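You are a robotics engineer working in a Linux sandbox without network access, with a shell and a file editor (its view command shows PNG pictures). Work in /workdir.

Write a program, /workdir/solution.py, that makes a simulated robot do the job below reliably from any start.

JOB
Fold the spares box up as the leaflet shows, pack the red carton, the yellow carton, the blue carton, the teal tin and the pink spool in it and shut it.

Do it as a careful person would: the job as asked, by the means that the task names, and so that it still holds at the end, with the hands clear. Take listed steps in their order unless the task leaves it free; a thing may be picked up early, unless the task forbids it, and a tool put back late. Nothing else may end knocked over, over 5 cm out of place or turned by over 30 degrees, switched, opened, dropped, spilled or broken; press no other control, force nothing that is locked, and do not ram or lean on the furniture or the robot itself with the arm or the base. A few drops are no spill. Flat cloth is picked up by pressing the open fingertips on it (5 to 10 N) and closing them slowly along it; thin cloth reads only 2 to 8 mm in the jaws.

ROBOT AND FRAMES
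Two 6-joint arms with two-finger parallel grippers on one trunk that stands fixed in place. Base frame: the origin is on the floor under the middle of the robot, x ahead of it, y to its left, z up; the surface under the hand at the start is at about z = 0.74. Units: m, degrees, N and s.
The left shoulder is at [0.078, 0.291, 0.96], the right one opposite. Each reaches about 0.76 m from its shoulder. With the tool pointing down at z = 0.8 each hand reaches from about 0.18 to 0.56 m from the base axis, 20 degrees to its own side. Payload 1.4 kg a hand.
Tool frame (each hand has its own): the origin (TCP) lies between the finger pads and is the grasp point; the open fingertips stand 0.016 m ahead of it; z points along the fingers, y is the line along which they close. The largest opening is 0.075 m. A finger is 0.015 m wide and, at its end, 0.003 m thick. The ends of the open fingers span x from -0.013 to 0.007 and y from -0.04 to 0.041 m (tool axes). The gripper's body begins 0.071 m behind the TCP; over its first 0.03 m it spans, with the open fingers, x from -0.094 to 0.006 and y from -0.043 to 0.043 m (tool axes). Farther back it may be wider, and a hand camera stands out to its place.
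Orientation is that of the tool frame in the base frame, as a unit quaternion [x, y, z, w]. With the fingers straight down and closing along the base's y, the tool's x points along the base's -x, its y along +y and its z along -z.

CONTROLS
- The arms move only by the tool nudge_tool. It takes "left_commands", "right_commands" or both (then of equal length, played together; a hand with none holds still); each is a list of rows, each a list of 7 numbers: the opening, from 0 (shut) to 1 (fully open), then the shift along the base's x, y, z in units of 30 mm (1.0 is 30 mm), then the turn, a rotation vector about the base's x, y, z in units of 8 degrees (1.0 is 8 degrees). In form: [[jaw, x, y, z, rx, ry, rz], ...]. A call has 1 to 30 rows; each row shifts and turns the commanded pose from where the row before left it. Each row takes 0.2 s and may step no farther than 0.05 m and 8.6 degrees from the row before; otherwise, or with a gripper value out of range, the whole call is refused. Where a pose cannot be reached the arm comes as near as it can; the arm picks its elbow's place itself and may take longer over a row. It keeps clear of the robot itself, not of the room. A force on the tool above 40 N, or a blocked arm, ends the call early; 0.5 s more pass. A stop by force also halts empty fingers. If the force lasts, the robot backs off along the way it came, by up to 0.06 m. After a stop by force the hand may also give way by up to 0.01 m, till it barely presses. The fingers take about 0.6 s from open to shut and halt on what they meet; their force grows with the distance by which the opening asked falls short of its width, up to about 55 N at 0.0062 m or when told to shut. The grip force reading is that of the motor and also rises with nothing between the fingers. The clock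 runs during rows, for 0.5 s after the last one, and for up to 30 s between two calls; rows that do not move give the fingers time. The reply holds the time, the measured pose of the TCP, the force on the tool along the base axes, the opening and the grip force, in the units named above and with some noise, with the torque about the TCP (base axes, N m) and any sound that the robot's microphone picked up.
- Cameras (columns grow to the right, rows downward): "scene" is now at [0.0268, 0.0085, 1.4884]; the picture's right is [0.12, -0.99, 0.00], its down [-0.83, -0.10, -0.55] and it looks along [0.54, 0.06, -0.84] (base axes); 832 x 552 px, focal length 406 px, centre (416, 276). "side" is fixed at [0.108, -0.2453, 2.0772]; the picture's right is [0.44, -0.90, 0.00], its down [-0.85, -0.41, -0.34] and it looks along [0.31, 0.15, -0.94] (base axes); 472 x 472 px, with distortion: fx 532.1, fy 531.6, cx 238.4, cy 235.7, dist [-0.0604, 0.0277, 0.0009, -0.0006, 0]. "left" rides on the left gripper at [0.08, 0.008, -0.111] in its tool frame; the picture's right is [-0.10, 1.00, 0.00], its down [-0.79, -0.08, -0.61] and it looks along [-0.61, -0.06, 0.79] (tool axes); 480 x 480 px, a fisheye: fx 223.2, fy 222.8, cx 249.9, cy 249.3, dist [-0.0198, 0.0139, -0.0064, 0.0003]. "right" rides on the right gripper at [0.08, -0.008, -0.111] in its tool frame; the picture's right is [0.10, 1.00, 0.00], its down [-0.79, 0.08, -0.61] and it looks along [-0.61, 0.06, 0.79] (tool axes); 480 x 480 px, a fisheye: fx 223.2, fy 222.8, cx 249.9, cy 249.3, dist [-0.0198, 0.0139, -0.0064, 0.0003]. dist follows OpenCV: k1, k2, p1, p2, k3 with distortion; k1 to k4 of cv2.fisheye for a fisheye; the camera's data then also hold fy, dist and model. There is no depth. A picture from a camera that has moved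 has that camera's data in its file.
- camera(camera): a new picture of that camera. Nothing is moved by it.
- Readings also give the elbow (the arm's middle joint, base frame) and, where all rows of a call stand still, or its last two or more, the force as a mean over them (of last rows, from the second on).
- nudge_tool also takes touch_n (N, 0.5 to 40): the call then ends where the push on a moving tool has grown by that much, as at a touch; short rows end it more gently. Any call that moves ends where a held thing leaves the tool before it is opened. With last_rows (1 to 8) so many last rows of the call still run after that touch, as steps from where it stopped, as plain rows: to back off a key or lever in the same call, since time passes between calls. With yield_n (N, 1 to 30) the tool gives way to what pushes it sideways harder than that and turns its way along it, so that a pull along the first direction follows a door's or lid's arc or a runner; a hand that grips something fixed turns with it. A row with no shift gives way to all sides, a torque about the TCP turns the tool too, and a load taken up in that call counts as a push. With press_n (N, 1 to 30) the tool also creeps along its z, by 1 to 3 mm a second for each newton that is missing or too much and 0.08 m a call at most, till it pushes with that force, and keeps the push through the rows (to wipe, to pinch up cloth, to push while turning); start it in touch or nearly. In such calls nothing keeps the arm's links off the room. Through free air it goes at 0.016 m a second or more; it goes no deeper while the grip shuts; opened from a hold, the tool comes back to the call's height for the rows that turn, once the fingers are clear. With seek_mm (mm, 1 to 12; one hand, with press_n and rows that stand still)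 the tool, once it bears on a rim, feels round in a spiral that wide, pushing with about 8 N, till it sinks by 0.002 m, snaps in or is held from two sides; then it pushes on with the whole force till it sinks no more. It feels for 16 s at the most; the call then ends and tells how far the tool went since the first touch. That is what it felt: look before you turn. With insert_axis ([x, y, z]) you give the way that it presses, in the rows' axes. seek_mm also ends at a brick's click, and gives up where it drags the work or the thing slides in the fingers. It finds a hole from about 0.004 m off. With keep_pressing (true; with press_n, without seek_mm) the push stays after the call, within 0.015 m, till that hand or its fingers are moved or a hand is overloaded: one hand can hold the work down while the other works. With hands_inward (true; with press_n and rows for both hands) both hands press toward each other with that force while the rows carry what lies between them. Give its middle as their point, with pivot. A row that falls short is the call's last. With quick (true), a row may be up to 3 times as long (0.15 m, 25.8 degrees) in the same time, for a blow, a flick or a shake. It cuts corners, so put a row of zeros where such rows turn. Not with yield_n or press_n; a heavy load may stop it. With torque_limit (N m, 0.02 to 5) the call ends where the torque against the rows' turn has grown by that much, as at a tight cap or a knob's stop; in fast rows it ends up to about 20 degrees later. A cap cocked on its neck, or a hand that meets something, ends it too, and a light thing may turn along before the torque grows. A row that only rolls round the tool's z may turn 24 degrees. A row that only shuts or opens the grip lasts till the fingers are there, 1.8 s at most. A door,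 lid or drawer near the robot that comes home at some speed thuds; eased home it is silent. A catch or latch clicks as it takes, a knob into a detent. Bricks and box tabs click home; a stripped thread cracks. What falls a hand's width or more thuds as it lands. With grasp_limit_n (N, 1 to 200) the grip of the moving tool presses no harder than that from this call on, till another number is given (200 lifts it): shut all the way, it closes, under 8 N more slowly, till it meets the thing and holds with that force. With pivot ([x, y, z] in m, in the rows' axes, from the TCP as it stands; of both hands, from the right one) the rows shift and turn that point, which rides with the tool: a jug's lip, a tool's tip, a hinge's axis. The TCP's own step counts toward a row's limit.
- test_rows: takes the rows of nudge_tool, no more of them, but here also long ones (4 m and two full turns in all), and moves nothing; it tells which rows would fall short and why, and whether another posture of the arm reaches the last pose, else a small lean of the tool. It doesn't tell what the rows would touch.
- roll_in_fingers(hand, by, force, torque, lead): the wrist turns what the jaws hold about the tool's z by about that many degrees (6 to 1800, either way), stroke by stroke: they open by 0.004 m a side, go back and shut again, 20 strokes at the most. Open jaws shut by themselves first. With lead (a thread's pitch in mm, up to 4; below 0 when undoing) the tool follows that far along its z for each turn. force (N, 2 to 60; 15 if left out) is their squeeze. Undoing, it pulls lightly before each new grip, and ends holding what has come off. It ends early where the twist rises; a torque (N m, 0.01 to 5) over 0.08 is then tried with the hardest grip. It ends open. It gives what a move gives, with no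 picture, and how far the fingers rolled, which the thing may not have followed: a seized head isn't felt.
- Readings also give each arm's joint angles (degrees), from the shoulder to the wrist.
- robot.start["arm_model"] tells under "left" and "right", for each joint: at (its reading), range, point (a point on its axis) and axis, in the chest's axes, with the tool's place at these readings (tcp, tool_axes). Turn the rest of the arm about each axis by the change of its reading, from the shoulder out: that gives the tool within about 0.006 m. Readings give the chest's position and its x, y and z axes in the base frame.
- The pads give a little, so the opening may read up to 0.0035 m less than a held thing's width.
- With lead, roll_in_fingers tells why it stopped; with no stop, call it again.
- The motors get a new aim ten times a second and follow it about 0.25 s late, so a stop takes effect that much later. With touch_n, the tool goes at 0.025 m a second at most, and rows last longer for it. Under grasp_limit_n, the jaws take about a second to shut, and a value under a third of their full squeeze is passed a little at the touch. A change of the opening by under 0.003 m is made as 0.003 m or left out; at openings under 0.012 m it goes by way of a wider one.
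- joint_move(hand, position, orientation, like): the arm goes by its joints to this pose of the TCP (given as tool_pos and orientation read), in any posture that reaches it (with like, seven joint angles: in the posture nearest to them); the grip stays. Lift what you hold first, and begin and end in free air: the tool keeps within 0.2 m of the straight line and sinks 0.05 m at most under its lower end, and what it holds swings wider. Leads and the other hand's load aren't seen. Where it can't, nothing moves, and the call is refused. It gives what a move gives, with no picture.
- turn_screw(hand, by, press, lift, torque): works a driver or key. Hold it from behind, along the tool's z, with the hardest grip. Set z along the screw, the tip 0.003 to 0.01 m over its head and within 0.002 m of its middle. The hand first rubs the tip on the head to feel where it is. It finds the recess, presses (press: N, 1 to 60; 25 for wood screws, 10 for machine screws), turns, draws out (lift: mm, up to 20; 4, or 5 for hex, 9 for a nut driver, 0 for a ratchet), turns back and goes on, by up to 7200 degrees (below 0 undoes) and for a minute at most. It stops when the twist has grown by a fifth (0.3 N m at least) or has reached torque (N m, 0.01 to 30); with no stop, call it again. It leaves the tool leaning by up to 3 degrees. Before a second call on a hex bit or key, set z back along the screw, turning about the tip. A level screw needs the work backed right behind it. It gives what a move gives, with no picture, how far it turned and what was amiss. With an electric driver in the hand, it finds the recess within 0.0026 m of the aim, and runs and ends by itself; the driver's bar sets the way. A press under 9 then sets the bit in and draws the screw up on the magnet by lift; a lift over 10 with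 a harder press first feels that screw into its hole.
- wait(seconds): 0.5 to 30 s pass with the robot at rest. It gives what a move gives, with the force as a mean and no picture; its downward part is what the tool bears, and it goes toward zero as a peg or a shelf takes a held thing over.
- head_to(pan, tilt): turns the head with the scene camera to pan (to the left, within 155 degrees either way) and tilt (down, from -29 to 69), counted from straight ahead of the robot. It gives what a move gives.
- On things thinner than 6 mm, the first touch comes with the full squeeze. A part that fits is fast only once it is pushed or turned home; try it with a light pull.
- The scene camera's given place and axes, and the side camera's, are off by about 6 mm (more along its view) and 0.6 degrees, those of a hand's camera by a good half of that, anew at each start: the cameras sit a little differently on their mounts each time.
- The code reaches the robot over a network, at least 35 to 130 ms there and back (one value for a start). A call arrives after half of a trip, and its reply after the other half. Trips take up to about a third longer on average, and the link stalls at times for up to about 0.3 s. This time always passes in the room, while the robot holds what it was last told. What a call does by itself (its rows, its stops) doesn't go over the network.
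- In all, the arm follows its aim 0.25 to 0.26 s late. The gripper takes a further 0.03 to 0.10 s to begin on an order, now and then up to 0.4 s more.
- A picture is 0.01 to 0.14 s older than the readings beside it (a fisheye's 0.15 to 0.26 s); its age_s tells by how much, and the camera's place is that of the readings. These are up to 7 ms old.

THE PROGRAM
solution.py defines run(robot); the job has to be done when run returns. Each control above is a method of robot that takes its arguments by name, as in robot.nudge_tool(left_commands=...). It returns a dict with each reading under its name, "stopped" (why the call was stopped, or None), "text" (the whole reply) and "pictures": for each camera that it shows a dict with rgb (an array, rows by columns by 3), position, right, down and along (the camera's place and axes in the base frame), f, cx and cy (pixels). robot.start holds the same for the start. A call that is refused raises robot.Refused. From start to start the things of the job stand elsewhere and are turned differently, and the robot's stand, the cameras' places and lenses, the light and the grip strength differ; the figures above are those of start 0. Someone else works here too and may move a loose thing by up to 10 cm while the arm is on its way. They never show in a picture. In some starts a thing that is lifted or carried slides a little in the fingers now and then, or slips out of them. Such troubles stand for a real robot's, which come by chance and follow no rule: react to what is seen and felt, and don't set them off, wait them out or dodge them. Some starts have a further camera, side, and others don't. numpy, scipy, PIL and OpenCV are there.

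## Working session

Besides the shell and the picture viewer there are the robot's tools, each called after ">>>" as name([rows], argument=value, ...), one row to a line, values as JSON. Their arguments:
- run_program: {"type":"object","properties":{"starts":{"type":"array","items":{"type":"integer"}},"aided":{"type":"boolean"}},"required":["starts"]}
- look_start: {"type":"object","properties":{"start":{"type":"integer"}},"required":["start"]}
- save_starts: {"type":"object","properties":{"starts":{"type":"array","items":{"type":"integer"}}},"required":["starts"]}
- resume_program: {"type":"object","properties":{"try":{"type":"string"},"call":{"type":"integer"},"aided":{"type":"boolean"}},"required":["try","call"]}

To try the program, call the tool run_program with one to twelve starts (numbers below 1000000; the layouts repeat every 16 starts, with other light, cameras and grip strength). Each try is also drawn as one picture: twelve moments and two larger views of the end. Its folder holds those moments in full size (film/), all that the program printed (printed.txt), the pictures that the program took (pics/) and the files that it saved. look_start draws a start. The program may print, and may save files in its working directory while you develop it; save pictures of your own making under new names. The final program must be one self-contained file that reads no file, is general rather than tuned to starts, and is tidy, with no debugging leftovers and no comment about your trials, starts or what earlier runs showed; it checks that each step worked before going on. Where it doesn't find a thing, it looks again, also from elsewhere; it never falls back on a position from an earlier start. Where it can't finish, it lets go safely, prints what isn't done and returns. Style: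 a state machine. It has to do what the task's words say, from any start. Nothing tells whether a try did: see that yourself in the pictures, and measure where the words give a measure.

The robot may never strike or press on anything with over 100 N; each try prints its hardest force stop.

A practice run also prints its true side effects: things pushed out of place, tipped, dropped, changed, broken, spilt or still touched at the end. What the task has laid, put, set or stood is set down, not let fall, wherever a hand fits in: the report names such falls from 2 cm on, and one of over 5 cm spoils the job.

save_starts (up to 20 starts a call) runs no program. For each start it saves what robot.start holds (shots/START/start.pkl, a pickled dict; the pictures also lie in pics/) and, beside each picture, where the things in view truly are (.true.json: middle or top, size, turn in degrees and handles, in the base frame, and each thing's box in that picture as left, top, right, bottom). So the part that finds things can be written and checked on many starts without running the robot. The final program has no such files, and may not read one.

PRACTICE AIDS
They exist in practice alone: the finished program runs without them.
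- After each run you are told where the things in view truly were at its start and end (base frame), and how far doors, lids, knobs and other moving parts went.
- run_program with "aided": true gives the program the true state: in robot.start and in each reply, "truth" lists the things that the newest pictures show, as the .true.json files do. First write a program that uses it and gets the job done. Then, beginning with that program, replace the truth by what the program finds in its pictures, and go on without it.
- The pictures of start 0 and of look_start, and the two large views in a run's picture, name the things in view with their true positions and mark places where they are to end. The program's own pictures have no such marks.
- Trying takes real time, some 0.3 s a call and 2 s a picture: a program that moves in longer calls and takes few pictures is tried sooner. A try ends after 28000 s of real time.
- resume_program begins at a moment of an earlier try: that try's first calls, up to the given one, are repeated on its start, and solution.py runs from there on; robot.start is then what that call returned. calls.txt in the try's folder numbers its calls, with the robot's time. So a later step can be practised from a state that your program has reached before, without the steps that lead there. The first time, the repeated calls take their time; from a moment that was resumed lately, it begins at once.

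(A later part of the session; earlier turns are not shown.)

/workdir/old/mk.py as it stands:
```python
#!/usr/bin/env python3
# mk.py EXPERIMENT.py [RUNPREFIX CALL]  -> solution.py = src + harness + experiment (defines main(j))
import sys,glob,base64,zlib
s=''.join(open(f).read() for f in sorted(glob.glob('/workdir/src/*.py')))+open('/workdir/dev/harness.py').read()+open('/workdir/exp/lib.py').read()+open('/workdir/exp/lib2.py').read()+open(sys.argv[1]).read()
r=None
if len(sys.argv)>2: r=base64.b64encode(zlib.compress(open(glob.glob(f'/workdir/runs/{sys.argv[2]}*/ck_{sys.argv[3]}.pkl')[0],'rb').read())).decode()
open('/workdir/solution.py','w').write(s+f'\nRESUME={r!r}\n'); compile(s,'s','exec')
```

```bash
cd /workdir && cat src/h_plan.py src/k_lid.py
```

```text
# ---------------------------------------------------------------- choosing postures and routes

DECK_EDGE, DECK_TOP = 169.0, 875.0
RIMS = [np.vstack([np.linspace(a, b, 1 + int(np.linalg.norm(b - a) / 40), endpoint=False)
                   for a, b in zip(panel.outline, np.roll(panel.outline, -1, axis=0))]) for panel in PANELS.values()]


def excess(value):
    return np.maximum(value, 0)


def body_gap(points):
    """How far points are from the robot's deck and the feet of its arms."""
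    x, y, z = np.moveaxis(points, -1, 0)
    out, up = np.minimum(np.maximum(x - DECK_EDGE, np.abs(y) - 436), np.hypot(x - 60, np.abs(y) - 300) - 140), z - DECK_TOP
    return np.hypot(excess(out), excess(up)) - np.sqrt(excess(-out) * excess(-up))


def block_gap(points, blocks):
    """How far points are from the nearest of some blocks, each a frame with its least and greatest corner."""
    gap = np.full(points.shape[:-1], 999.0)
    for frame, least, greatest in blocks:
        local = apply(inverse(frame), points)
        out = np.maximum(least - local, local - greatest)
        gap = np.minimum(gap, np.sqrt((excess(out) ** 2).sum(-1)) + np.minimum(out.max(-1), 0))
    return gap


def arm_gap(left, right):
    return (np.linalg.norm(left[:, :, None] - right[:, None], axis=-1) - RADII - RADII[:, None]).min((1, 2))


def descend(residuals, x):
    """Damped Gauss-Newton steps toward the least sum of squares."""
    misfit = residuals(x)
    for _ in range(25):
        slopes = np.array([(residuals(x + step) - misfit) / 0.01 for step in 0.01 * np.eye(len(x))])
        tries = [x] + [x - share * np.linalg.solve(slopes @ slopes.T + damping * np.eye(len(x)), slopes @ misfit)
                       for damping, share in ((0.1, 1), (1, 0.5), (10, 1), (10, 0.25), (200, 1), (200, 0.1), (4000, 1))]
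        before = misfit @ misfit
        x, misfit = min(((each, residuals(each)) for each in tries), key=lambda pair: pair[1] @ pair[1])
        if misfit @ misfit > 0.99 * before - 0.03:
            break
    return x


class Plan:
    def __init__(self, values, box, cost, fault):
        self.values, self.box, self.cost, self.fault = values, box, cost, fault


class Planner(Watch):
    """Chooses how the hands stand for a step, where the box should lie for it, and ways through the air."""

    def __init__(self, robot):
        super().__init__(robot)
        self.packed = []

    def raised_panels(self, moving=()):
        frames = panel_frames(self.angles)
        return [(frames[name], vec(*panel.corners.min(0), 0), vec(*panel.corners.max(0), CARD)) for name, panel in PANELS.items()
                if name not in family(moving) and apply(frames[name], panel.outline)[:, 2].max() > 12]

    def spare_blocks(self, but):
        return [(seen.frame, -vec(*seen.size[:2] / 2, 99), seen.size * (0.5, 0.5, 1))
                for name, seen in self.spares.items() if name not in but]

    def hand_faults(self, paths, box, panels, spares):
        """By how much the hands' goals come too near the joints' limits, the robot, the table and what is on it."""
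        faults, balls = {}, []
        for hand in filter(paths.get, HANDS):
            arm, goals = self.arms[hand], [goal.moved(box) for goal in paths[hand]]
            joints, aims = arm.postures(goals)
            openings = [goal.opening for goal in goals]
            true, aimed = arm.balls(joints, openings, arm.errors), arm.balls(aims, openings, 0 * arm.errors)
            balls.append((true, aimed))
            over = arm.joints_for(goals[0].but(Z * excess(TABLE_Z + 75 - goals[0].place[2])).tool)
            gap = np.min([block_gap(apply(inverse(box), true), panels), block_gap(true, spares), self.table.gap(true)], axis=0) - RADII
            faults.update({
                (hand, "over"): excess([6 - room(over)]),
                (hand, "joints"): excess(9 - np.minimum(room(joints), room(aims) + 4)),
                (hand, "nod"): 1.5 * excess(joints[:, 3] + arm.errors[3] + 6 - NOD_STOP),
                (hand, "body"): 0.5 * excess(np.maximum(12 - body_gap(true), 15 - body_gap(aimed)) + RADII).max(1),
                (hand, "table"): 0.5 * excess(TABLE_Z + 18 - (true[..., 2] - RADII)[:, :-10].min(1)),
                (hand, "things"): 0.5 * excess(np.maximum(14 - gap[:, :-10].min(1), 5 - gap[:, -10:].min(1)))})
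        for kind, (left, right) in enumerate(zip(*balls)) if len(balls) == 2 else ():
            faults["arms", kind] = 0.25 * excess(32 - arm_gap(left, right))
        faults["edge"] = 0.5 * excess(self.table.edge + 18 - apply(box, paths.get("on table", [(0, 0, 0)]))[:, 0])
        return faults

    def box_faults(self, way, rim, rising, margin):
        """By how much the box, at the end of a way or on it, comes too near the robot, the table's ends and other things."""
        points, (x, y, _) = apply(way, rim), apply(way[-1], [(0, 60, 0), (0, -90, 0), (0, 0, 0)]).T
        gaps = vec(x.min() - self.table.edge - 78, self.table.left - 90 - y.max(), y[2] - self.table.right)
        around = np.min([np.where(rising, body_gap(points), 99), self.table.gap(points),
                         block_gap(points, self.spare_blocks(self.packed)) - 12], axis=0).min(1)
        return 0.8 * excess(np.r_[margin - gaps, margin - around[-1], -around[:-1]])

    def choose(self, make, values, options=((),), moving=(), freedom=(), also_at=(), hint=None):
        """The best plan for make(*option, *values), which gives the hands' goals in the box frame.

        Each value is given as (usual, leeway), and so are the box's x, y and yaw in freedom if it may be moved.
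        The search begins at the hint, an earlier plan, if there is one.
        """
        home, count = self.box, len(values)
        usual, leeway = np.array([*values, *freedom], float).T
        panels, frames = self.raised_panels(moving), panel_frames(self.angles)
        spares = self.spare_blocks([*moving, *self.packed] if freedom or also_at else moving)
        rim = np.vstack([apply(frames[name], points) for name, points in zip(NAMES, RIMS)])
        rising = (rim[:, 2] > 12) | np.repeat([name in family(moving) for name in NAMES], [len(points) for points in RIMS])

        def residuals(x, option):
            chosen = usual + leeway * x
            self.box = slid(pose(position=Z * TABLE_Z), *chosen[count:]) if freedom else home
            paths = make(*option, *chosen[:count])
            faults = [fault for box in (self.box, *also_at) for fault in self.hand_faults(paths, box, panels, spares).values()]
            if not also_at:
                faults.append(self.box_faults(slide(home, self.box, 4 if freedom else 1), rim, rising, 10 * bool(freedom)))
            return np.concatenate([x, x ** 3 / 4, [paths.get("toll", 0)], *faults])

        def size(start):
            return np.linalg.norm(residuals(*start))
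        random, plans = np.random.default_rng(0), []
        spread = np.r_[np.full(count, 0.6), np.full(len(freedom), 0.9)]
        draws = [0 * spread, *random.normal(0, spread, (70 if freedom else 12, len(spread)))]
        ranked = sorted((sorted(((x, option) for x in draws), key=size) for option in options), key=lambda starts: size(starts[0]))
        starts = [starts[rank] for rank in range(8) for starts in ranked[:6]][:16 if freedom else 8]
        if hint:
            starts.insert(0, ((hint.values[-count:] - usual) / leeway, hint.values[:-count]))
        for x, option in starts:
            x = descend(lambda x: residuals(x, option), x)
            misfit = residuals(x, option)
            plans.append(Plan((*option, *(usual + leeway * x)[:count]), self.box, misfit @ misfit / 2, misfit[2 * len(x) + 1:].max()))
            if min(plan.cost for plan in plans) < 0.6 * len(plans):
                break
        self.box = home
        return min(plans, key=lambda plan: plan.cost)

    def leeway(self, hand, joints, opening):
        """By how much postures of an arm are clear enough for a flight."""
        arm, mate, openings = self.arms[hand], self.arms[other(hand)], np.full(len(joints), opening)
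        balls, panels = arm.balls(joints, openings, arm.errors), self.raised_panels()
        gaps = [body_gap(arm.balls(joints, openings, 0 * arm.errors)) - 15, self.table.gap(balls) - 14,
                block_gap(apply(inverse(self.box), balls), panels) - 14, balls[..., 2] - TABLE_Z - (66 if panels else 40)]
        return np.min([(np.min(gaps, axis=0) - RADII).min(1), 3 * (room(joints) - 3),
                       arm_gap(balls, mate.balls(mate.joints[None], [mate.width], mate.errors)) - 30,
                       arm_gap(arm.balls(joints, openings, 0 * arm.errors), mate.balls(mate.aim[None], [mate.width], 0 * mate.errors)) - 30],
                      axis=0)

    def above(self, hand, goal):
        """The lowest place straight over a goal from which the hand can fly."""
        goals = [goal.slack(Z * lift) for lift in range(0, 130, 6)]
        joints = self.arms[hand].postures([each.moved(self.box) for each in goals])[0]
        return goals[(np.minimum(self.leeway(hand, joints, goal.opening), 5) - np.arange(len(goals))).argmax()]

    def route(self, hand, goal):
        """Goals in the base frame by way of which an arm's joints get clear to a goal."""
        arm, random = self.arms[hand], np.random.default_rng(0)
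        straight, opening = np.linspace(arm.aim, arm.posture(goal), 4), max(goal.opening, arm.width)
        ends = np.minimum(self.leeway(hand, straight[[0, -1]], opening) - 3, 0)
        needed = np.minimum(np.interp(np.arange(36), (2, 14), (ends[0], 0)), np.interp(np.arange(36), (21, 33), (0, ends[1])))
        best, shortfall = straight, np.full(36, np.inf)
        for attempt in range(250):
            way = best + random.normal(0, random.uniform(2, 18), (4, 6)) * vec(0, 1, 1, 0)[:, None] * (attempt > 0)
            joints = np.vstack([np.linspace(a, b, 12) for a, b in zip(way, way[1:])])
            short = excess(needed - self.leeway(hand, joints, opening))
            if short @ short < shortfall @ shortfall:
                best, shortfall = way, short
            if shortfall.max() < 2:
                break
        if shortfall.max() > 16:
            raise Trouble(f"no free way for the {hand} hand")
        tools = arm.true_tool(best[1:3], arm.errors)
        return [Goal(apply(tool, TIP), tool[:3, :3], goal.opening) for tool in tools] + [goal]


# ---------------------------------------------------------------- the lid

LID = 172.0
WINGS = ("far wing", "near wing")


def lid_pusher(axes, slope, elevation, length, overlap):
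    """Sloping fingers under the end of the lid, which stands at some elevation."""
    frame = panel_frames({"back": min(elevation, 90), "lid": max(elevation - 90, 0)})["lid"]
    end, edge = apply(frame, PANELS["lid"].hinge * Y - length * Y), TIP + 5.5 * X
    if elevation < 90 - slope:
        push = 1.1 / sin(elevation + slope) * vec(0, cos(slope), sin(slope))
        return Goal(end + overlap * vec(0, sin(slope), -cos(slope)), axes, 40, edge, push)
    return Goal(end + overlap * frame[:3, 1], axes, 40, edge, 260 / (length - overlap) * frame[:3, 2])


def lid_closer(lean, slope, elevation, lever, opening=0):
    """One finger on the lid's outside, a lever from its crease; opened, the other one comes down behind the back wall."""
    axes, anchor = upright(0, (-lean, -slope)), jaw(1, opening + 5.4 * (elevation < 140))
    if elevation <= 55:
        return lid_pusher(axes, slope - 9, elevation, LID, 22).but(anchor=anchor, opening=opening)
    frame = panel_frames({"back": min(elevation - 15, 90), "lid": max(elevation - 90, 15)})["lid"]
    place = apply(frame, PANELS["lid"].hinge * Y - lever * Y)
    return Goal(place, axes, opening, anchor, 200 / lever * (frame[:3, 2] + 0.2 * frame[:3, 1]))


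def lid_holder(lean, slope, lid, press=3.5):
    return lid_closer(lean, slope, 90 + lid, 48 / sin(lid), 56).but(force=(0, 2.5, -press))


def tucker(lean, slope, lid, flap):
    """One finger on the end of the nearly shut lid and the other one on its flap."""
    axes, width = upright(0, (-lean, slope)), 28
    v, z = -91.5 + LID * sin(lid), 52.6 + LID * cos(lid)
    lower = v + 1.5 + 20 * cos(flap + lid - 90)
    place = (0, lower, z - (v - lower + width * axes[1, 1]) * cos(lid) / sin(lid) + width * axes[2, 1])
    return Goal(place, axes, width, jaw(1, width), (0, (75 - flap) / 15, -1.5))


def stages(stops, step):
    """Crease angles on the way through some stops, no more than a step apart."""
    way = stops[:1]
    for stop in stops[1:]:
        start, end = way[-1], {**way[-1], **stop}
        count = int(max(abs(end[name] - start[name]) for name in start) / step) + 1
        way += [{name: start[name] + (end[name] - start[name]) * k / count for name in start} for k in range(1, count + 1)]
    return way


class Lid(Tray):
    """Raises the lid, folds its wings and its flap, and shuts it."""

    def raise_lid(self):
        """One hand tips the tray until the other can get under the lid's end and push it up."""
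        def both(flip, along, holder_lean, slope, lean):
            axes = upright(-90, (-lean, -slope))
            return (self.wall_grip("near side", flip, along, holder_lean),
                    [lid_pusher(axes, slope, elevation, 211.5, 25) for elevation in range(16, 113, 8)])

        def make(*values):
            grip, pushes = both(*values)
            return {"left": [grip], "right": [pushes[0].slack(-Y * 40), *pushes[::3]]}
        grip, pushes = both(*self.arrange(make, [(55, 8), (0, 40), (35, 6), (0, 10)], SIGNS, ["back"]))
        self.take_wall("left", grip)
        grip = self.here("left")
        self.fly("right", pushes[0].slack(-Y * 40))
        self.expect({"back": 30, "lid": 12})
        self.go("left", grip.moved(about((0, 93, 0), -X * 10)), rest=2)
        self.go("right", pushes[0].slack(), speed=60)
        self.rig.move({"left": [grip.but(force=-5 * Z).moved(self.box)], "right": [pushes[1].moved(self.box)]}, 60)
        self.go("right", *pushes[2:], speed=90, rest=2)
        self.go("right", *(push.slack() for push in pushes[:1:-2]), pushes[2].slack(-Y * 45), speed=120)
        self.leave_wall("left")
        self.review("right")

    def bend(self, name, grip, values, flips, stops):
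        """Takes a part of the lid by its faces and leads it through stops, while the other hand holds the tray.

        grip(angles, flip, *values) gives the goal at some crease angles.
        """
        def make(wall, holder_flip, flip, along, lean, *values):
            goals = [grip(angles, flip, *values).but(opening=20) for angles in stages([self.angles, *stops], 45)]
            return {"left": [self.wall_grip(wall, holder_flip, along, lean)], "right": goals + [goals[0].back(38), goals[-1].back(36)]}
        wall, holder_flip, flip, along, lean, *values = self.arrange(
            make, [(20, 25), (8, 20), *values], product(("near side", "front"), (1, -1), flips), ["back"])
        self.take_wall("left", self.wall_grip(wall, holder_flip, along, lean))
        self.go("left", self.here("left").but(force=-3 * Z))
        self.fly("right", grip(self.angles, flip, *values).but(opening=44).back(38))
        self.confirm("right", "back", "lid")
        start = grip(self.angles, flip, *values).but(opening=44)
        self.go("right", start.back(38), start, speed=70)
        self.close_on_card("right", start)
        way = stages([self.angles, *stops[:-1]], 14)
        self.go("right", *(grip(angles, flip, *values) for angles in way), speed=80, rest=2)
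        self.go("right", *(grip(angles, flip, *values) for angles in stages([way[-1], stops[-1]], 14)), speed=80)
        self.leave_card("right")
        self.leave_wall("left")
        self.review("right")

    def fold_wing(self, name):
        out = PANELS[name].outward

        def grip(angles, flip, skew, rise):
            goal = face_grip((0, -270, CARD / 2), Y * cos(skew) - out * sin(skew), flip)
            back = min(85, angles["back"] + rise * np.interp(angles[name], (self.angles[name], 168), (0, 1)))
            return goal.but(out * 126).moved(panel_frames({**angles, "back": back})[name])
        self.expect({name: 88, "back": self.angles["back"], "lid": self.angles["lid"]})
        self.bend(name, grip, [(25, 8), (15, 18)], [out[0]], [{name: 168}, {name: 98}])

    def fold_flap(self, peak):
        def grip(angles, flip, skew):
            return face_grip((0, -334, CARD / 2), Y * cos(skew) + X * sin(skew), flip).moved(panel_frames(angles)["flap"])
        stops = [dict(zip(("back", "lid", "flap"), stop)) for stop in ((16, 15, 100), (10, 12, peak), (20, 15, 86))]
        self.expect({"flap": 73, "back": self.angles["back"] - 3, "lid": self.angles["lid"]})
        self.bend("flap", grip, [(15, 25)], (1, -1), stops)

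    def shut_lid(self):
        """One hand swings the lid down till the wings are in and backs the box; the other tucks the flap in."""
        def make(lean, slope, holder_lean, *tuck):
            grip, waiting = self.wall_grip("front", -1, 0, holder_lean).but(Z * 8), tucker(*tuck, 74, 55).slack((0, 50, 10))
            return {"left": [grip, grip, waiting, tucker(*tuck, 74, 55).but(Z * 35), tucker(*tuck, 82, 110)],
                    "right": [lid_closer(lean, slope, 35, 150).but(-Y * 40), lid_closer(lean, slope, 105, 125),
                              lid_closer(lean, slope, 130, 85, 70), lid_holder(lean, slope, 63), lid_holder(lean, slope, 91, 7)]}
        values = self.arrange(make, [(5, 6), (32, 4), (20, 10), (15, 6), (35, 4)], moving=["back"])
        (grip, _, waiting, *_), closer, tuck = make(*values)["left"], values[:2], values[3:]
        if self.elevation() < 100:
            self.take_wall("left", grip)
        else:
            self.travel("left", waiting)
        self.expect({"back": 87, "lid": 90, "flap": 88}, {"back": 68, "lid": 57, "flap": 60}, {"back": 50, "lid": 40, "flap": 74})
        self.swing_lid(closer, waiting)
        self.tuck_flap(closer, tuck)
        self.review("left")

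    def elevation(self):
        return self.angles["back"] + self.angles["lid"]

    def swing_lid(self, closer, waiting):
        stops = [(45, 150, 0), (55, 150, 0), (65, 150, 0), (78, 150, 0), (90, 150, 0), (105, 125, 0),
                 (120, 105, 40), (130, 85, 70), (142, 65, OPEN), (157, 52, OPEN)]
        first = [np.interp(self.elevation() - 4, np.array(stops)[:, 0], column) for column in np.array(stops).T[1:]]
        start = lid_closer(*closer, min(self.elevation() - 4, 150), *first)
        way = {elevation: lid_closer(*closer, elevation, *more) for elevation, *more in stops if elevation > self.elevation() - 4}
        self.fly("right", start.slack(-Y * 40 + Z * 30 * (self.elevation() > 100)))
        self.go("right", start.slack())
        if self.elevation() < 100:
            self.go("right", *(way.pop(elevation) for elevation in list(way) if elevation <= 105), speed=80, rest=1)
            self.leave_wall("left")
            self.go("left", waiting, speed=80)
        for goal in way.values():
            self.go("right", goal, speed=60, rest=1)
        self.go("right", lid_holder(*closer, 63), rest=1)
        self.look([self.view("left")], [{"back": 90, "lid": lid} for lid in (70, 55, 40)])
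        if self.angles["lid"] < 58:
            raise Trouble("the wings don't go into the box")

    def tuck_flap(self, closer, tuck):
        start = tucker(*tuck, 74, 55).slack()
        self.go("left", start.but(Z * 35), speed=80)
        shift = self.settle("left", start.but(Z * 25))
        self.go("left", start.but(shift), speed=50, rest=1)
        self.go("left", tucker(*tuck, 74, 116).but(shift), speed=30, rest=1)
        self.go("left", tucker(*tuck, 78, 113).but(shift), tucker(*tuck, 82, 110).but(shift), speed=30, rest=1)
        self.go("right", lid_holder(*closer, 84), speed=30, rest=1)
        self.go("left", tucker(*tuck, 82, 90).slack((0, 25, 35)))
        self.go("right", lid_holder(*closer, 91, 7), speed=20, rest=2)
        self.go("left", self.here("left").but((0, 70, 40), opening=OPEN), speed=80)
        self.go("right", lid_holder(*closer, 91).slack(), lid_holder(*closer, 91).slack(Z * 70, opening=62))
        self.angles.update(self.guesses[0])
```

```bash
cd /workdir && cat dev/harness.py mk.py && grep -n "ROLL_OVER\|inner_wall" runs/071_start13/log.txt | head -3
```

```text
# ================= development harness
import pickle, base64, zlib, traceback, sys, time
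np.set_printoptions(precision=1,suppress=True,linewidth=200)
LOG=open('log.txt','w')
def log(*a): print(*a,file=LOG,flush=True)
TN={'right side':'near side','left side':'far side','right front ear':'near front ear','left front ear':'far front ear','right back ear':'near back ear','left back ear':'far back ear','front wall':'front','wall top':'top','inner wall':'inner','back wall':'back','lid':'lid','right lid wing':'near wing','left lid wing':'far wing','lid flap':'flap'}
AB={'near side':'Sn','far side':'Sf','near front ear':'FEn','far front ear':'FEf','near back ear':'BEn','far back ear':'BEf','front':'FW','top':'WT','inner':'IW','back':'BW','lid':'L','near wing':'Wn','far wing':'Wf','flap':'Fl'}
class DEV:
    n=0; T={}; cur={}; job=None; t=0; looks=[]; npic=0; said={}; calls=[]
class Halt(BaseException): pass
def I(v): return '['+' '.join(x if isinstance(x,str) else '%d'%round(float(x)) for x in v)+']'
def tangles(T=None): return {TN[k[11:]]:t['now'] for k,t in (DEV.T if T is None else T).items() if 'now' in t}
def tbox():
    b=DEV.T['spares box']; return pose(turn(Z*(b['yaw']+180)),1000*np.array(b['centre'])-Z*1.5)
def truth(all=False):
    if 'spares box' not in DEV.T: return ''
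    d={AB[n]:'%.0f'%a for n,a in tangles().items()}; b=DEV.T['spares box']
    d['box']=I([*tbox()[:2,3],wrap(b['yaw']+180)])+(' tilt%d'%b['tilt'] if b['tilt'] else '')
    s=' '.join(f'{k}={v}' for k,v in d.items() if v not in('0','-0') and (all or DEV.said.get(k)!=v)); DEV.said=d; return s
def infer(c):
    b=c.get('spares box') or DEV.T.get('spares box'); p='spares box '
    if not b or b['tilt']>1: return
    B=inverse(pose(turn(Z*(b['yaw']+180)),1000*np.array(b['centre'])))
    obs=[(apply(B,1000*np.array(c[p+n][k]))[1:],L) for n,k,L in (('lid flap','pivot',172),('lid','centre',86),('left lid wing','centre',89),('right lid wing','centre',89)) if p+n in c and ('wing' not in n or abs(c[p+n]['now'])<2)]
    if not obs or (p+'lid' in c and p+'back wall' in c): return
    def f(x): return np.r_[np.concatenate([o-vec(-91.5-49.5*cos(x[0])-L*cos(x.sum()),49.5*sin(x[0])+L*sin(x.sum())) for o,L in obs]),[10*(v-c[p+n]['now']) for v,n in zip(x,('back wall','lid')) if p+n in c]]
    for v,n in zip(least_squares(f,[50,40]).x,('back wall','lid')):
        if obs[0][0][1]>30: c.setdefault(p+n,dict(now=v,guess=True))
def patch(cls):
    def deco(f):
        old=getattr(cls,f.__name__); setattr(cls,f.__name__,lambda self,*a,**k:f(self,lambda *b,**c:old(self,*b,**c),*a,**k))
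    return deco
@patch(Rig)
def call(self,old,control,**kw):
    DEV.n+=1; r=old(control,**kw); DEV.t=r.get('time_s',DEV.t)
    if 'truth' in r: DEV.cur={t['name']:t for t in r['truth']}; infer(DEV.cur); DEV.T.update(DEV.cur)
    if control=='camera': DEV.npic+=1
    else:
        ex=[l[:170] for l in r['text'].split('\n') if l and not l.startswith(('time_s','left_','right_','chest','head','left joints','right joints','stops so'))]
        if ex: log('!',DEV.n,ex)
        DEV.calls.append((DEV.n,control,kw,{k:v for k,v in r.items() if k not in('pictures','truth')}))
    return r
@patch(Rig)
def picture(self,old,camera):
    p=old(camera); p.index=DEV.npic-1; return p
@patch(Hands)
def go(self,old,hand,*goals,**k):
    f=sys._getframe(2)
    try: old(hand,*goals,**k)
    finally:
        a=self.arms[hand]; log('   ',DEV.n,f'{f.f_code.co_name}+{f.f_lineno-f.f_code.co_firstlineno}',hand[0].upper()+I(goals[-1].place),'off'+I(self.off(hand,goals[-1])),'F'+I(a.force@self.box[:3,:3]),'w%.1f g%.0f'%(a.width,a.grip),truth())
@patch(Watch)
def fit(self,old,views,*a,**k):
    DEV.fit=old(views,*a,**k); DEV.fits+=1
    if DEV.fits==1: DEV.views=[(p.index,c) for p,c in views]
    return DEV.fit
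@patch(Watch)
def look(self,old,hand_views=(),guesses=({},),slack=5,held=False):
    before,ang,t=self.box,dict(self.angles),time.process_time(); DEV.fits=0; DEV.fit=None
    try: old(hand_views,guesses,slack,held)
    finally:
        if DEV.fit:
            ta=tangles(); d=inverse(before)@self.box; e=''
            if DEV.T: e=inverse(tbox())@self.box; e='err'+I([*(self.box-tbox())[:2,3],bearing(e[:3,0])])
            DEV.looks.append(dict(n=DEV.n,views=DEV.views,box=before,angles=ang,guesses=list(guesses),slack=slack,T=dict(DEV.T),cur=tangles(DEV.cur),after=self.box))
            log('#' if len(guesses)>1 else '   ',DEV.n,'look',len(DEV.looks)-1,DEV.fit.matched,'%.2f'%DEV.fit.share,'d'+I([*d[:2,3],bearing(d[:3,0])]),e,' '.join('%s %.0f(%.0f)'%(AB[n],self.angles[n],ta.get(n,np.nan)) for n in guesses[0]),'%.0fs'%(time.process_time()-t))
@patch(Planner)
def hand_faults(self,old,*a):
    DEV.faults=old(*a); return DEV.faults
_Plan=Plan
class Plan(_Plan):
    def __init__(self,*a):
        super().__init__(*a); self.faults={''.join(map(str,k))[:1]+str(k[1]) if isinstance(k,tuple) else k:round(float(v.max())) for k,v in DEV.faults.items() if v.max()>1.5}
@patch(Planner)
def choose(self,old,make,*a,**k):
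    t=time.process_time(); p=old(make,*a,**k); free=len(a)>3
    line=' '.join(map(str,(make.__qualname__.split('.')[-3 if '.' in make.__qualname__ else 0],*(a[2][:1] if len(a)>2 else ()),'%.1f/%.0f'%(p.cost,p.fault),I(p.values),'at',I([*p.box[:2,3],bearing(p.box[:3,0])]),p.faults or '')))
    if not free: DEV.plan=line
    log('    plan','free'*free,line,'%.0fs'%(time.process_time()-t)); return p
@patch(Hands)
def arrange(self,old,*a,**k):
    n=DEV.n
    try: return old(*a,**k)
    finally: log('=',DEV.plan,'moved'*(DEV.n>n))
@patch(Hands)
def calibrate(self,old,hand,seed):
    ok=old(hand,seed); log('#',DEV.n,'cal',hand,ok,DEV.cal,self.arms[hand].errors); return ok
@patch(Arm)
def calibrate(self,old,views,marks):
    r=old(views,marks); DEV.cal=len(views),round(r,2); return r
_find_spare=find_spare
def find_spare(name,picture,*a):
    s=_find_spare(name,picture,*a); j=DEV.job; t=DEV.T.get(name); e=''
    if s and t:
        l=inverse(j.box)@s.frame; e='err'+I([*(l[:3,3]-apply(inverse(tbox()),1000*np.array(t['centre'])))[:2],0 if SPARES[name].round else wrap(bearing(l[:3,0])-t['yaw']+bearing(tbox()[:3,0]),180)])
    log('    spare',picture.index,'hand'*picture.fisheye,name,s and (I(apply(inverse(j.box),s.frame[:3,3])[:2])+' %.2f h%d'%(s.match,s.size[2])),e); return s
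def plain(o):
    if isinstance(o,State): return ('#state',o.name)
    if isinstance(o,(Goal,Arm,Table,Sighting)): return ('#obj',type(o).__name__,plain(vars(o)))
    if type(o) is dict: return {k:plain(v) for k,v in o.items()}
    if isinstance(o,np.ndarray) and o.size>9999: return ('#big',np.int16(o[::2,::2]*8))
    return o
def unplain(o):
    if isinstance(o,tuple) and o and isinstance(o[0],str):
        if o[0]=='#state': return State[o[1]]
        if o[0]=='#big': return ndimage.map_coordinates(o[1]/8,np.indices(Table.SIZE)/2,order=1,mode='nearest')
        if o[0]=='#obj': x=object.__new__(globals()[o[1]]); vars(x).update(unplain(o[2])); return x
    if type(o) is dict: return {k:unplain(v) for k,v in o.items()}
    return o
def checkpoint(j):
    pickle.dump(dict(n=DEV.n,T=DEV.T,job=plain({k:v for k,v in vars(j).items() if k!='rig'}),rig={k:v for k,v in vars(j.rig).items() if k not in('robot','arms')}),open(f'ck_{DEV.n}.pkl','wb'))
def restore(s,robot):
    j=object.__new__(Job); vars(j).update(unplain(s['job'])); j.rig=object.__new__(Rig); vars(j.rig).update(s['rig'],robot=robot,arms=j.arms); DEV.n=s['n']; DEV.T=s['T']; DEV.job=j; return j
def wrap_state(name):
    old=getattr(Job,name)
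    def new(self):
        if name!='recover' and DEV.n!=getattr(DEV,'ck',-1): checkpoint(self); DEV.ck=DEV.n
        log('@',DEV.n,name,'t=%.0f'%DEV.t)
        if name==STOP: raise Halt
        try: return old(self)
        except Trouble as e:
            log('# TROUBLE',e,'<'.join(f.name for f in traceback.extract_tb(e.__traceback__)[:1:-1] if f.name!='<lambda>')); raise
    setattr(Job,name,new)
for name in 'survey calibrate_arms sides ears front_wall inner_wall tabs lid wings flap pack shut recover'.split(): wrap_state(name)
def run(robot):
    j=DEV.job=restore(pickle.loads(zlib.decompress(base64.b64decode(RESUME))),robot) if RESUME else Job(robot)
    try: j.run()
    except Halt: pass
    except Exception as e: log('# CRASH',' < '.join(f'{f.name}:{f.lineno}' for f in traceback.extract_tb(e.__traceback__)[:0:-1]),repr(e))
    log('# END',DEV.n,'t=%.0f'%DEV.t,'cpu %.0f'%time.process_time(),j.stage.name,truth(True))
    pickle.dump(DEV.looks,open('looks.pkl','wb')); pickle.dump(DEV.calls,open('calls.pkl','wb'))
#!/usr/bin/env python3
# mk.py final | mk.py [stop=HANDLER] [RUNPREFIX CALL]  -> solution.py
import sys,glob,base64,zlib
a=sys.argv[1:]
s=''.join(open(f).read() for f in sorted(glob.glob('/workdir/src/*.py')))
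if a!=['final']:
    stop=a.pop(0)[5:] if a and a[0].startswith('stop=') else None
    r=base64.b64encode(zlib.compress(open(glob.glob(f'/workdir/runs/{int(a[0]):03d}*/ck_{a[1]}.pkl' if a[0].isdigit() else f'/workdir/runs/{a[0]}/ck_{a[1]}.pkl')[0],'rb').read())).decode() if a else None
    s+=open('/workdir/dev/harness.py').read()+f'\nSTOP={stop!r}\nRESUME={r!r}\n'
open('/workdir/solution.py','w').write(s); compile(s,'s','exec')
241:@ 320 inner_wall t=762
267:@ 353 inner_wall t=848
```

```bash
cd /workdir && sed -n 241,345p runs/071_start13/log.txt | cut -c1-210
```

```text
@ 320 inner_wall t=762
    plan  roll_over front 1015.1/33 [1 3 2 60 8 -88 1 9] at [437 -237 14] {'ljoints': 33, 'ltable': 20, 'lthings': 9} 4s
    plan free roll_over front 1.3/0 [1 3 -1 7 -10 -47 54 41] at [356 -176 15]  3s
    plan  carry 0.0/0 [right near side 1 0 8] at [437 -237 14]  0s
    323 look 37 174 0.82 d[-1 1 0] err[0 4 0]  0s
    324 take_wall+3 R[-102 0 22] off[-1 0 0] F[0 0 2] w39.7 g0 
    325 close_on_card+1 R[-102 0 22] off[-1 0 -1] F[0 -1 0] w2.2 g52 Sn=90 FEn=86
    327 leave_wall+1 R[-102 2 22] off[0 -1 1] F[-1 -1 0] w36.3 g0 Sn=89 FEn=85 box=[359 -180 15]
    328 rise+4 R[-102 2 70] off[-1 -1 1] F[0 0 0] w36.3 g0 
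    331 look 38 234 0.89 d[4 0 0] err[1 3 0]  0s
    plan  roll_over front 0.7/0 [1 0 0 8 -8 -63 47 36] at [360 -177 15]  1s
= roll_over front 0.7/0 [1 0 0 8 -8 -63 47 36] at [360 -177 15]  moved
    334 look 39 191 0.90 d[0 0 0] err[1 4 0]  0s
    335 hold_down+3 R[-8 -63 11] off[-1 0 0] F[0 0 1] w59.2 g0 
    336 hold_down+4 R[-8 -63 3] off[-8 3 -1] F[1 -3 22] w59.2 g0 box=[359 -179 15]
    339 look 40 159 0.90 d[0 1 0] err[1 3 0]  0s
    340 roll_over+14 L[0 84 84] off[1 -8 1] F[-1 5 0] w43.7 g0 Sn=88 WT=7 IW=21 FW=90 FEf=90 FEn=90
    341 roll_over+15 L[0 58 51] off[1 -2 -12] F[-1 2 6] w36.9 g0 WT=80 IW=33 FW=91 FEf=94 FEn=93
    342 roll_over+16 L[0 52 6] off[2 -2 3] F[0 5 4] w44.0 g5 Sn=90 WT=98 IW=38 FEf=92 FEn=92
! 343 ['stopped in row 15 (left hand): the held thing left the tool; the commanded pose is now the measured one']
    345 roll_over+17 L[0 84 6] off[2 -5 0] F[1 2 2] w15.2 g10 WT=69 IW=106 FW=90 FEf=91 FEn=91 box=[360 -180 15]
    346 roll_over+18 L[0 84 6] off[3 -1 1] F[-2 8 4] w10.5 g32 BW=1 WT=70 IW=110 FEf=90 FEn=90 box=[360 -180 14] tilt1
    347 leave_wall+1 L[0 84 6] off[0 -1 1] F[0 -2 -1] w36.0 g0 IW=109 box=[360 -180 14]
    348 rise+4 L[0 84 72] off[-1 -1 -1] F[0 1 -1] w36.0 g0 
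    349 rise+4 R[-8 -64 69] off[-11 2 -6] F[1 0 -2] w59.2 g0 IW=108
# 353 look 41 258 0.94 d[1 -2 0] err[1 3 1] FW 89(90) WT 79(70) IW 102(108) 2s
@ 353 inner_wall t=848
@ 353 tabs t=848
    plan  seat_tabs front 0.0/0 [left 0 8] at [361 -177 15]  0s
= seat_tabs front 0.0/0 [left 0 8] at [361 -177 15]  
    356 look 42 222 0.91 d[0 0 0] err[1 3 1]  0s
    357 seat_tabs+11 L[0 78 12] off[0 -2 1] F[0 0 1] w59.8 g0 Sf=88
    358 seat_tabs+12 L[0 91 12] off[2 -12 -1] F[1 2 7] w9.0 g51 IW=110 box=[365 -193 14]
    359 seat_tabs+13 L[0 91 12] off[1 -12 -4] F[-2 3 22] w9.3 g51 WT=71 IW=109
    360 seat_tabs+15 L[0 91 8] off[1 -12 -1] F[-2 2 22] w9.6 g23 WT=75 IW=105 Sf=89
    361 seat_tabs+15 L[0 91 8] off[2 -12 -8] F[1 1 20] w9.9 g14 WT=79 IW=102 box=[365 -192 14]
    362 seat_tabs+15 L[0 91 8] off[2 -12 -8] F[-1 0 21] w9.9 g10 IW=101
    363 seat_tabs+16 L[0 91 8] off[1 -1 -2] F[-1 0 0] w30.4 g0 IW=100 box=[363 -190 14]
    364 rise+4 L[0 91 74] off[0 0 -1] F[0 1 -1] w30.4 g0 box=[363 -189 14]
# 367 look 43 266 0.97 d[0 -11 0] err[1 1 0] FW 88(90) WT 89(79) IW 91(100) 1s
    plan  press_tabs front 0.0/0 [right 90 8] at [364 -188 14]  0s
= press_tabs front 0.0/0 [right 90 8] at [364 -188 14]  
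    370 look 44 80 0.88 d[1 0 1] err[2 2 1]  0s
    371 settle+4 R[0 87 65] off[-5 0 -3] F[-1 0 2] w0.0 g39 
    372 settle+4 R[4 87 67] off[-6 0 -3] F[-1 -1 0] w0.0 g40 
    373 settle+4 R[5 87 68] off[-5 0 -2] F[-1 0 0] w0.0 g39 
! 374 ['heard: click, click']
    374 press_tabs+10 R[5 87 56] off[-8 2 -4] F[1 1 11] w0.0 g39 WT=81 IW=98
    375 press_tabs+12 R[5 87 86] off[-5 0 -2] F[-1 -1 0] w60.5 g0 box=[363 -190 14]
# 378 look 45 209 0.96 d[-1 1 -1] err[1 3 0] FW 90(90) WT 77(81) IW 103(98) 1s
@ 378 tabs t=898
@ 378 lid t=898
    plan  raise_lid back 10.9/1 [1 55 23 22 21] at [364 -187 14]  3s
    plan free raise_lid back 0.6/0 [1 51 24 34 1] at [389 -119 -2]  1s
    plan  carry 0.0/0 [left front -1 0 8] at [364 -187 14]  1s
    381 look 46 228 0.95 d[0 0 0] err[1 3 0]  0s
    382 take_wall+3 L[0 88 22] off[-2 0 0] F[0 0 1] w40.3 g0 
    383 close_on_card+1 L[0 88 22] off[-2 1 -4] F[0 -1 0] w8.7 g37 IW=100 box=[363 -191 14]
    385 leave_wall+1 L[1 89 22] off[0 -1 0] F[0 0 0] w36.0 g0 WT=80 IW=99 box=[388 -125 -2]
    386 rise+4 L[1 89 70] off[0 -1 -1] F[-4 3 -1] w36.0 g0 
    389 look 47 273 0.96 d[1 -2 0] err[1 3 0]  0s
    plan  raise_lid back 0.3/0 [1 52 24 34 1] at [389 -122 -2]  0s
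= raise_lid back 0.3/0 [1 52 24 34 1] at [389 -122 -2]  moved
    392 look 48 188 0.90 d[-1 0 0] err[0 2 0]  0s
    393 take_wall+3 L[-102 52 22] off[-1 0 -2] F[0 0 1] w40.3 g0 
    394 close_on_card+1 L[-102 52 22] off[-1 1 -3] F[0 0 0] w2.2 g52 
    396 raise_lid+15 L[-102 57 28] off[-1 3 -4] F[0 0 0] w2.2 g52 L=-1 box=[388 -120 -2] tilt9
    397 raise_lid+16 R[0 -328 51] off[1 -7 -3] F[1 -3 0] w40.0 g0 box=[389 -119 -1] tilt9
    399 raise_lid+18 R[0 -23 224] off[-3 2 -1] F[0 0 1] w40.0 g0 Fl=2 L=31 BEn=89 BW=81 Sn=91 box=[389 -116 -1]
    400 raise_lid+19 R[0 -344 118] off[-2 0 -2] F[-3 2 0] w40.0 g0 L=12 BEn=86 BW=30
    401 leave_wall+1 L[-102 52 22] off[0 0 -1] F[1 -1 0] w36.6 g0 box=[389 -117 -1]
    402 rise+4 L[-102 52 70] off[-1 0 1] F[-1 2 0] w36.6 g0 
# 406 look 49 238 0.94 d[1 9 1] err[0 3 0] BW 29(30) L 13(12) 1s
@ 406 lid t=967
@ 406 wings t=967
    plan  bend back 1102.8/36 [near side 1 1 23 -2 -10 64] at [389 -114 -1] {'rjoints': 36, 'rnod': 13} 3s
    plan free bend back 1.8/0 [front -1 1 18 14 21 23] at [445 -50 -34]  4s
    plan  carry 0.0/0 [left near side 1 0 8] at [389 -114 -1]  1s
    409 look 50 167 0.97 d[0 0 0] err[0 3 0]  0s
    410 take_wall+3 L[-102 0 22] off[0 0 0] F[-1 0 1] w39.7 g0 L=13 BEf=86
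    411 close_on_card+1 L[-102 0 22] off[-1 1 -2] F[1 -1 0] w2.2 g52 BW=29 Sn=90 box=[389 -117 -2]
    413 leave_wall+1 L[-99 1 22] off[0 0 -1] F[0 1 0] w36.3 g0 Sn=91 box=[444 -54 -35]
    414 rise+4 L[-99 1 70] off[0 1 -2] F[-1 0 0] w36.3 g0 
# 417 look 51 245 0.96 d[2 -1 0] err[0 2 1] Wf 2(0) BW 28(29) L 13(12) 1s
    plan  bend back 0.3/0 [front -1 1 18 14 21 22] at [444 -52 -34]  0s
= bend back 0.3/0 [front -1 1 18 14 21 22] at [444 -52 -34]  moved
    420 look 52 229 0.96 d[0 0 0] err[0 2 1]  0s
    421 take_wall+3 L[18 88 22] off[0 0 1] F[-5 1 0] w39.7 g0 Fl=1 L=12
    422 close_on_card+1 L[18 88 22] off[-1 -1 -2] F[-2 0 0] w8.7 g37 BEf=85 WT=81 IW=100 box=[442 -56 -35]
    423 bend+11 L[18 88 22] off[-1 -1 -3] F[-8 1 3] w8.7 g36 box=[442 -55 -35]
    426 look 53 217 0.82 d[-1 -2 0] err[0 2 0] BW 28(29) L 13(11) 0s
    427 bend+15 R[126 -232 110] off[-1 -1 -1] F[3 -2 -1] w43.7 g0 BW=28
    428 close_on_card+1 R[126 -232 110] off[-1 1 1] F[0 0 0] w2.2 g52 Wf=2 box=[442 -56 -35]
    430 bend+18 R[69 -175 158] off[0 -8 -5] F[1 2 -1] w3.1 g52 Fl=-18 L=16 Wf=157 BW=43
    431 bend+19 R[93 -181 155] off[0 -2 -1] F[-1 -2 -1] w1.9 g52 Fl=-6 L=14 Wf=98 BW=40
    432 leave_card+2 R[93 -181 155] off[-1 -2 -1] F[0 -1 0] w23.6 g0 L=12 Wf=86 BW=28
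    433 leave_card+3 R[91 -191 190] off[-1 -1 -2] F[0 1 0] w23.6 g0 BW=38
    434 leave_wall+1 L[18 90 22] off[0 -1 1] F[0 0 -1] w36.0 g0 WT=80 IW=99
    435 rise+4 L[18 90 70] off[0 0 -1] F[5 1 -1] w36.0 g0 L=12 BW=28
    439 look 54 237 0.83 d[0 -1 0] err[-1 3 1]  0s
@ 439 wings t=1053
    plan  bend back 0.2/0 [near side 1 1 20 10 21 22] at [441 -53 -34]  0s
= bend back 0.2/0 [near side 1 1 20 10 21 22] at [441 -53 -34]  
    442 look 55 177 0.87 d[0 0 0] err[-1 3 1]  0s
    443 take_wall+3 L[-102 20 22] off[0 -1 0] F[0 0 1] w40.0 g0 
```

```bash
cd /workdir && sed -n 346,420p runs/071_start13/log.txt | cut -c1-230
```

```text
    444 close_on_card+1 L[-102 20 22] off[-2 -1 -2] F[-2 1 1] w2.2 g52 Sn=90 box=[441 -55 -35]
    445 bend+11 L[-101 20 22] off[-3 -1 -2] F[-1 -1 5] w2.2 g52 
    448 look 56 179 0.78 d[-1 0 0] err[-1 2 0] BW 28(28) L 11(12) 0s
    449 bend+15 R[126 -235 107] off[0 0 -2] F[1 -1 0] w43.7 g0 
    450 close_on_card+1 R[126 -235 107] off[0 0 0] F[0 -1 0] w0.0 g0 
    452 bend+18 R[69 -179 156] off[0 -1 1] F[-1 1 1] w0.0 g0 
    453 bend+19 R[93 -185 154] off[0 -1 -1] F[0 0 0] w0.0 g0 
    454 leave_card+2 R[93 -185 154] off[-1 -1 -1] F[-1 -1 -1] w23.9 g0 
    455 leave_card+3 R[91 -196 188] off[0 -2 -2] F[0 0 0] w23.9 g0 
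    456 leave_wall+1 L[-101 19 22] off[0 0 -1] F[-1 0 -1] w35.7 g0 
    457 rise+4 L[-101 19 70] off[-1 1 0] F[4 -1 0] w35.7 g0 
# 461 look 57 239 0.84 d[0 0 0] err[0 3 0] Wf 82(86) BW 27(28) L 12(12) 1s
@ 461 wings t=1108
    plan  bend back 719.3/30 [near side 1 -1 19 8 6 15] at [441 -52 -35] {'rover': 11, 'rjoints': 14, 'rbody': 30} 3s
    plan free bend back 65.8/7 [near side -1 -1 5 42 4 5] at [542 -130 -84] {'rjoints': 2, 'rbody': 7, 'a0': 2, 'a1': 3} 8s
    plan  carry 0.0/0 [right far side 1 0 8] at [441 -52 -35]  0s
    464 look 58 175 0.85 d[0 0 0] err[0 2 0]  0s
    465 take_wall+3 R[102 0 22] off[-2 0 0] F[0 0 1] w40.0 g0 
    466 close_on_card+1 R[102 0 22] off[-2 -2 -3] F[-1 -1 0] w2.2 g52 box=[439 -53 -35]
    468 leave_wall+1 R[103 5 22] off[0 1 0] F[0 -4 0] w35.7 g0 BW=27 Sf=90 box=[537 -131 -83]
    469 rise+4 R[103 5 70] off[1 -1 -2] F[0 -5 0] w35.7 g0 
# 472 look 59 195 0.82 d[-2 1 1] err[-1 4 1] Wn 79(0) BW 27(36) L 10(-0) 1s
    plan  bend back 0.8/0 [near side -1 -1 15 28 21 24] at [536 -127 -82]  1s
= bend back 0.8/0 [near side -1 -1 15 28 21 24] at [536 -127 -82]  moved
    475 look 60 180 0.85 d[0 0 0] err[-1 3 1]  0s
    476 take_wall+3 L[-102 15 22] off[0 0 1] F[-3 -3 0] w40.3 g0 
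    477 close_on_card+1 L[-102 15 22] off[-2 -2 -3] F[-1 -1 0] w2.2 g52 box=[537 -130 -82]
    478 bend+11 L[-101 15 22] off[-2 -2 -6] F[-4 -3 2] w2.2 g52 Sn=91
! 479 ['right hand out of reach, approached as far as the arm can: row 24 (row 24: the arm would meet the other arm; short by 0.024 m and 3.0 degrees)']
# TROUBLE a hand fell short of its way play<move<fly<bend<fold_wing
@ 479 recover t=1163
    480 withdraw+6 R[-87 -227 156] off[1 0 -1] F[-1 0 0] w57.7 g0 L=11 box=[537 -129 -82]
    481 withdraw+8 R[-90 -245 187] off[2 -2 -1] F[2 -1 0] w57.7 g0 L=12
    483 withdraw+6 L[-104 13 16] off[0 0 0] F[1 0 0] w15.8 g0 
    484 withdraw+8 L[-104 -4 48] off[0 -1 -2] F[0 0 -1] w15.8 g0 
    485 rise+4 L[-104 -4 72] off[0 0 -1] F[2 1 0] w15.8 g0 
    487 look 61 136 0.86 d[-2 0 0] err[-1 3 0]  0s
@ 487 wings t=1182
    plan  bend back 0.8/0 [near side -1 -1 9 26 21 24] at [536 -126 -82]  1s
= bend back 0.8/0 [near side -1 -1 9 26 21 24] at [536 -126 -82]  
    490 look 62 180 0.87 d[-1 1 0] err[0 4 0]  0s
    491 take_wall+3 L[-102 9 22] off[-1 1 -1] F[-4 -4 1] w40.0 g0 
    492 close_on_card+1 L[-102 9 22] off[-3 0 -3] F[-1 -1 0] w2.2 g53 box=[536 -128 -82]
    493 bend+11 L[-102 9 22] off[-3 0 -4] F[2 0 3] w2.2 g52 
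! 494 ['the right forearm leant on something, up to 7 N']
    496 look 63 106 0.44 d[0 0 0] err[0 1 0] BW 27(27) L 10(11) 0s
! 497 ['right hand out of reach, approached as far as the arm can: row 2 (row 2: the arm would meet the other arm; short by 0.012 m and 0.0 degrees)', 'the right forearm leant on something, up to 10 N']
    497 bend+15 R[-103 -221 125] off[1 -21 30] F[2 -1 1] w43.7 g0 L=11 box=[537 -126 -82]
# TROUBLE a hand fell short of its way play<move<go<go<bend<fold_wing
@ 497 recover t=1202
! 498 ['the right forearm leant on something, up to 4 N']
    498 withdraw+6 R[-101 -242 155] off[0 0 0] F[1 -1 0] w57.7 g0 
    501 withdraw+6 L[-105 8 17] off[1 3 2] F[0 1 0] w16.1 g0 
    502 withdraw+8 L[-104 -8 50] off[-1 1 -2] F[1 2 0] w16.1 g0 L=12
    503 rise+4 L[-104 -8 74] off[-1 0 -1] F[-2 -1 -1] w16.1 g0 
# 505 look 64 126 0.86 d[-3 0 0] err[-1 4 0] Wn 80(0) BW 27(36) L 9(0) 0s
@ 505 wings t=1222
    plan  bend back 0.8/0 [near side -1 -1 -4 23 22 16] at [536 -122 -82]  1s
= bend back 0.8/0 [near side -1 -1 -4 23 22 16] at [536 -122 -82]  
    508 look 65 181 0.86 d[0 1 0] err[0 4 0]  0s
    509 take_wall+3 L[-102 -4 22] off[0 1 1] F[2 0 1] w40.0 g0 
    510 close_on_card+1 L[-102 -4 22] off[-1 1 -4] F[1 1 1] w2.2 g52 
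    511 bend+11 L[-101 -4 22] off[-2 0 -5] F[3 2 5] w2.2 g52 box=[536 -126 -82]
! 512 ['right hand out of reach, approached as far as the arm can: row 23 (row 23: the arm would meet the other arm; short by 0.003 m and 0.0 degrees)']
# TROUBLE a hand fell short of its way play<move<fly<bend<fold_wing
@ 512 recover t=1240
    513 withdraw+6 R[-87 -225 158] off[0 0 -2] F[1 -1 0] w58.0 g0 L=11
    514 withdraw+8 R[-90 -243 189] off[2 -1 -3] F[1 1 -1] w58.0 g0 
    516 withdraw+6 L[-103 -4 17] off[-1 2 3] F[-1 -1 0] w16.1 g0 box=[536 -125 -82]
    517 withdraw+8 L[-103 -18 50] off[-2 -1 -4] F[1 0 0] w16.1 g0 L=12
    518 rise+4 L[-103 -18 74] off[-1 1 -2] F[-2 -3 -1] w16.1 g0 
# 520 look 66 135 0.84 d[-1 -1 0] err[0 3 0] Wn 80(0) BW 27(30) L 9(8) 0s
@ 520 wings t=1259
    plan  bend back 0.7/0 [near side -1 -1 19 28 20 15] at [536 -122 -82]  1s
= bend back 0.7/0 [near side -1 -1 19 28 20 15] at [536 -122 -82]  
```

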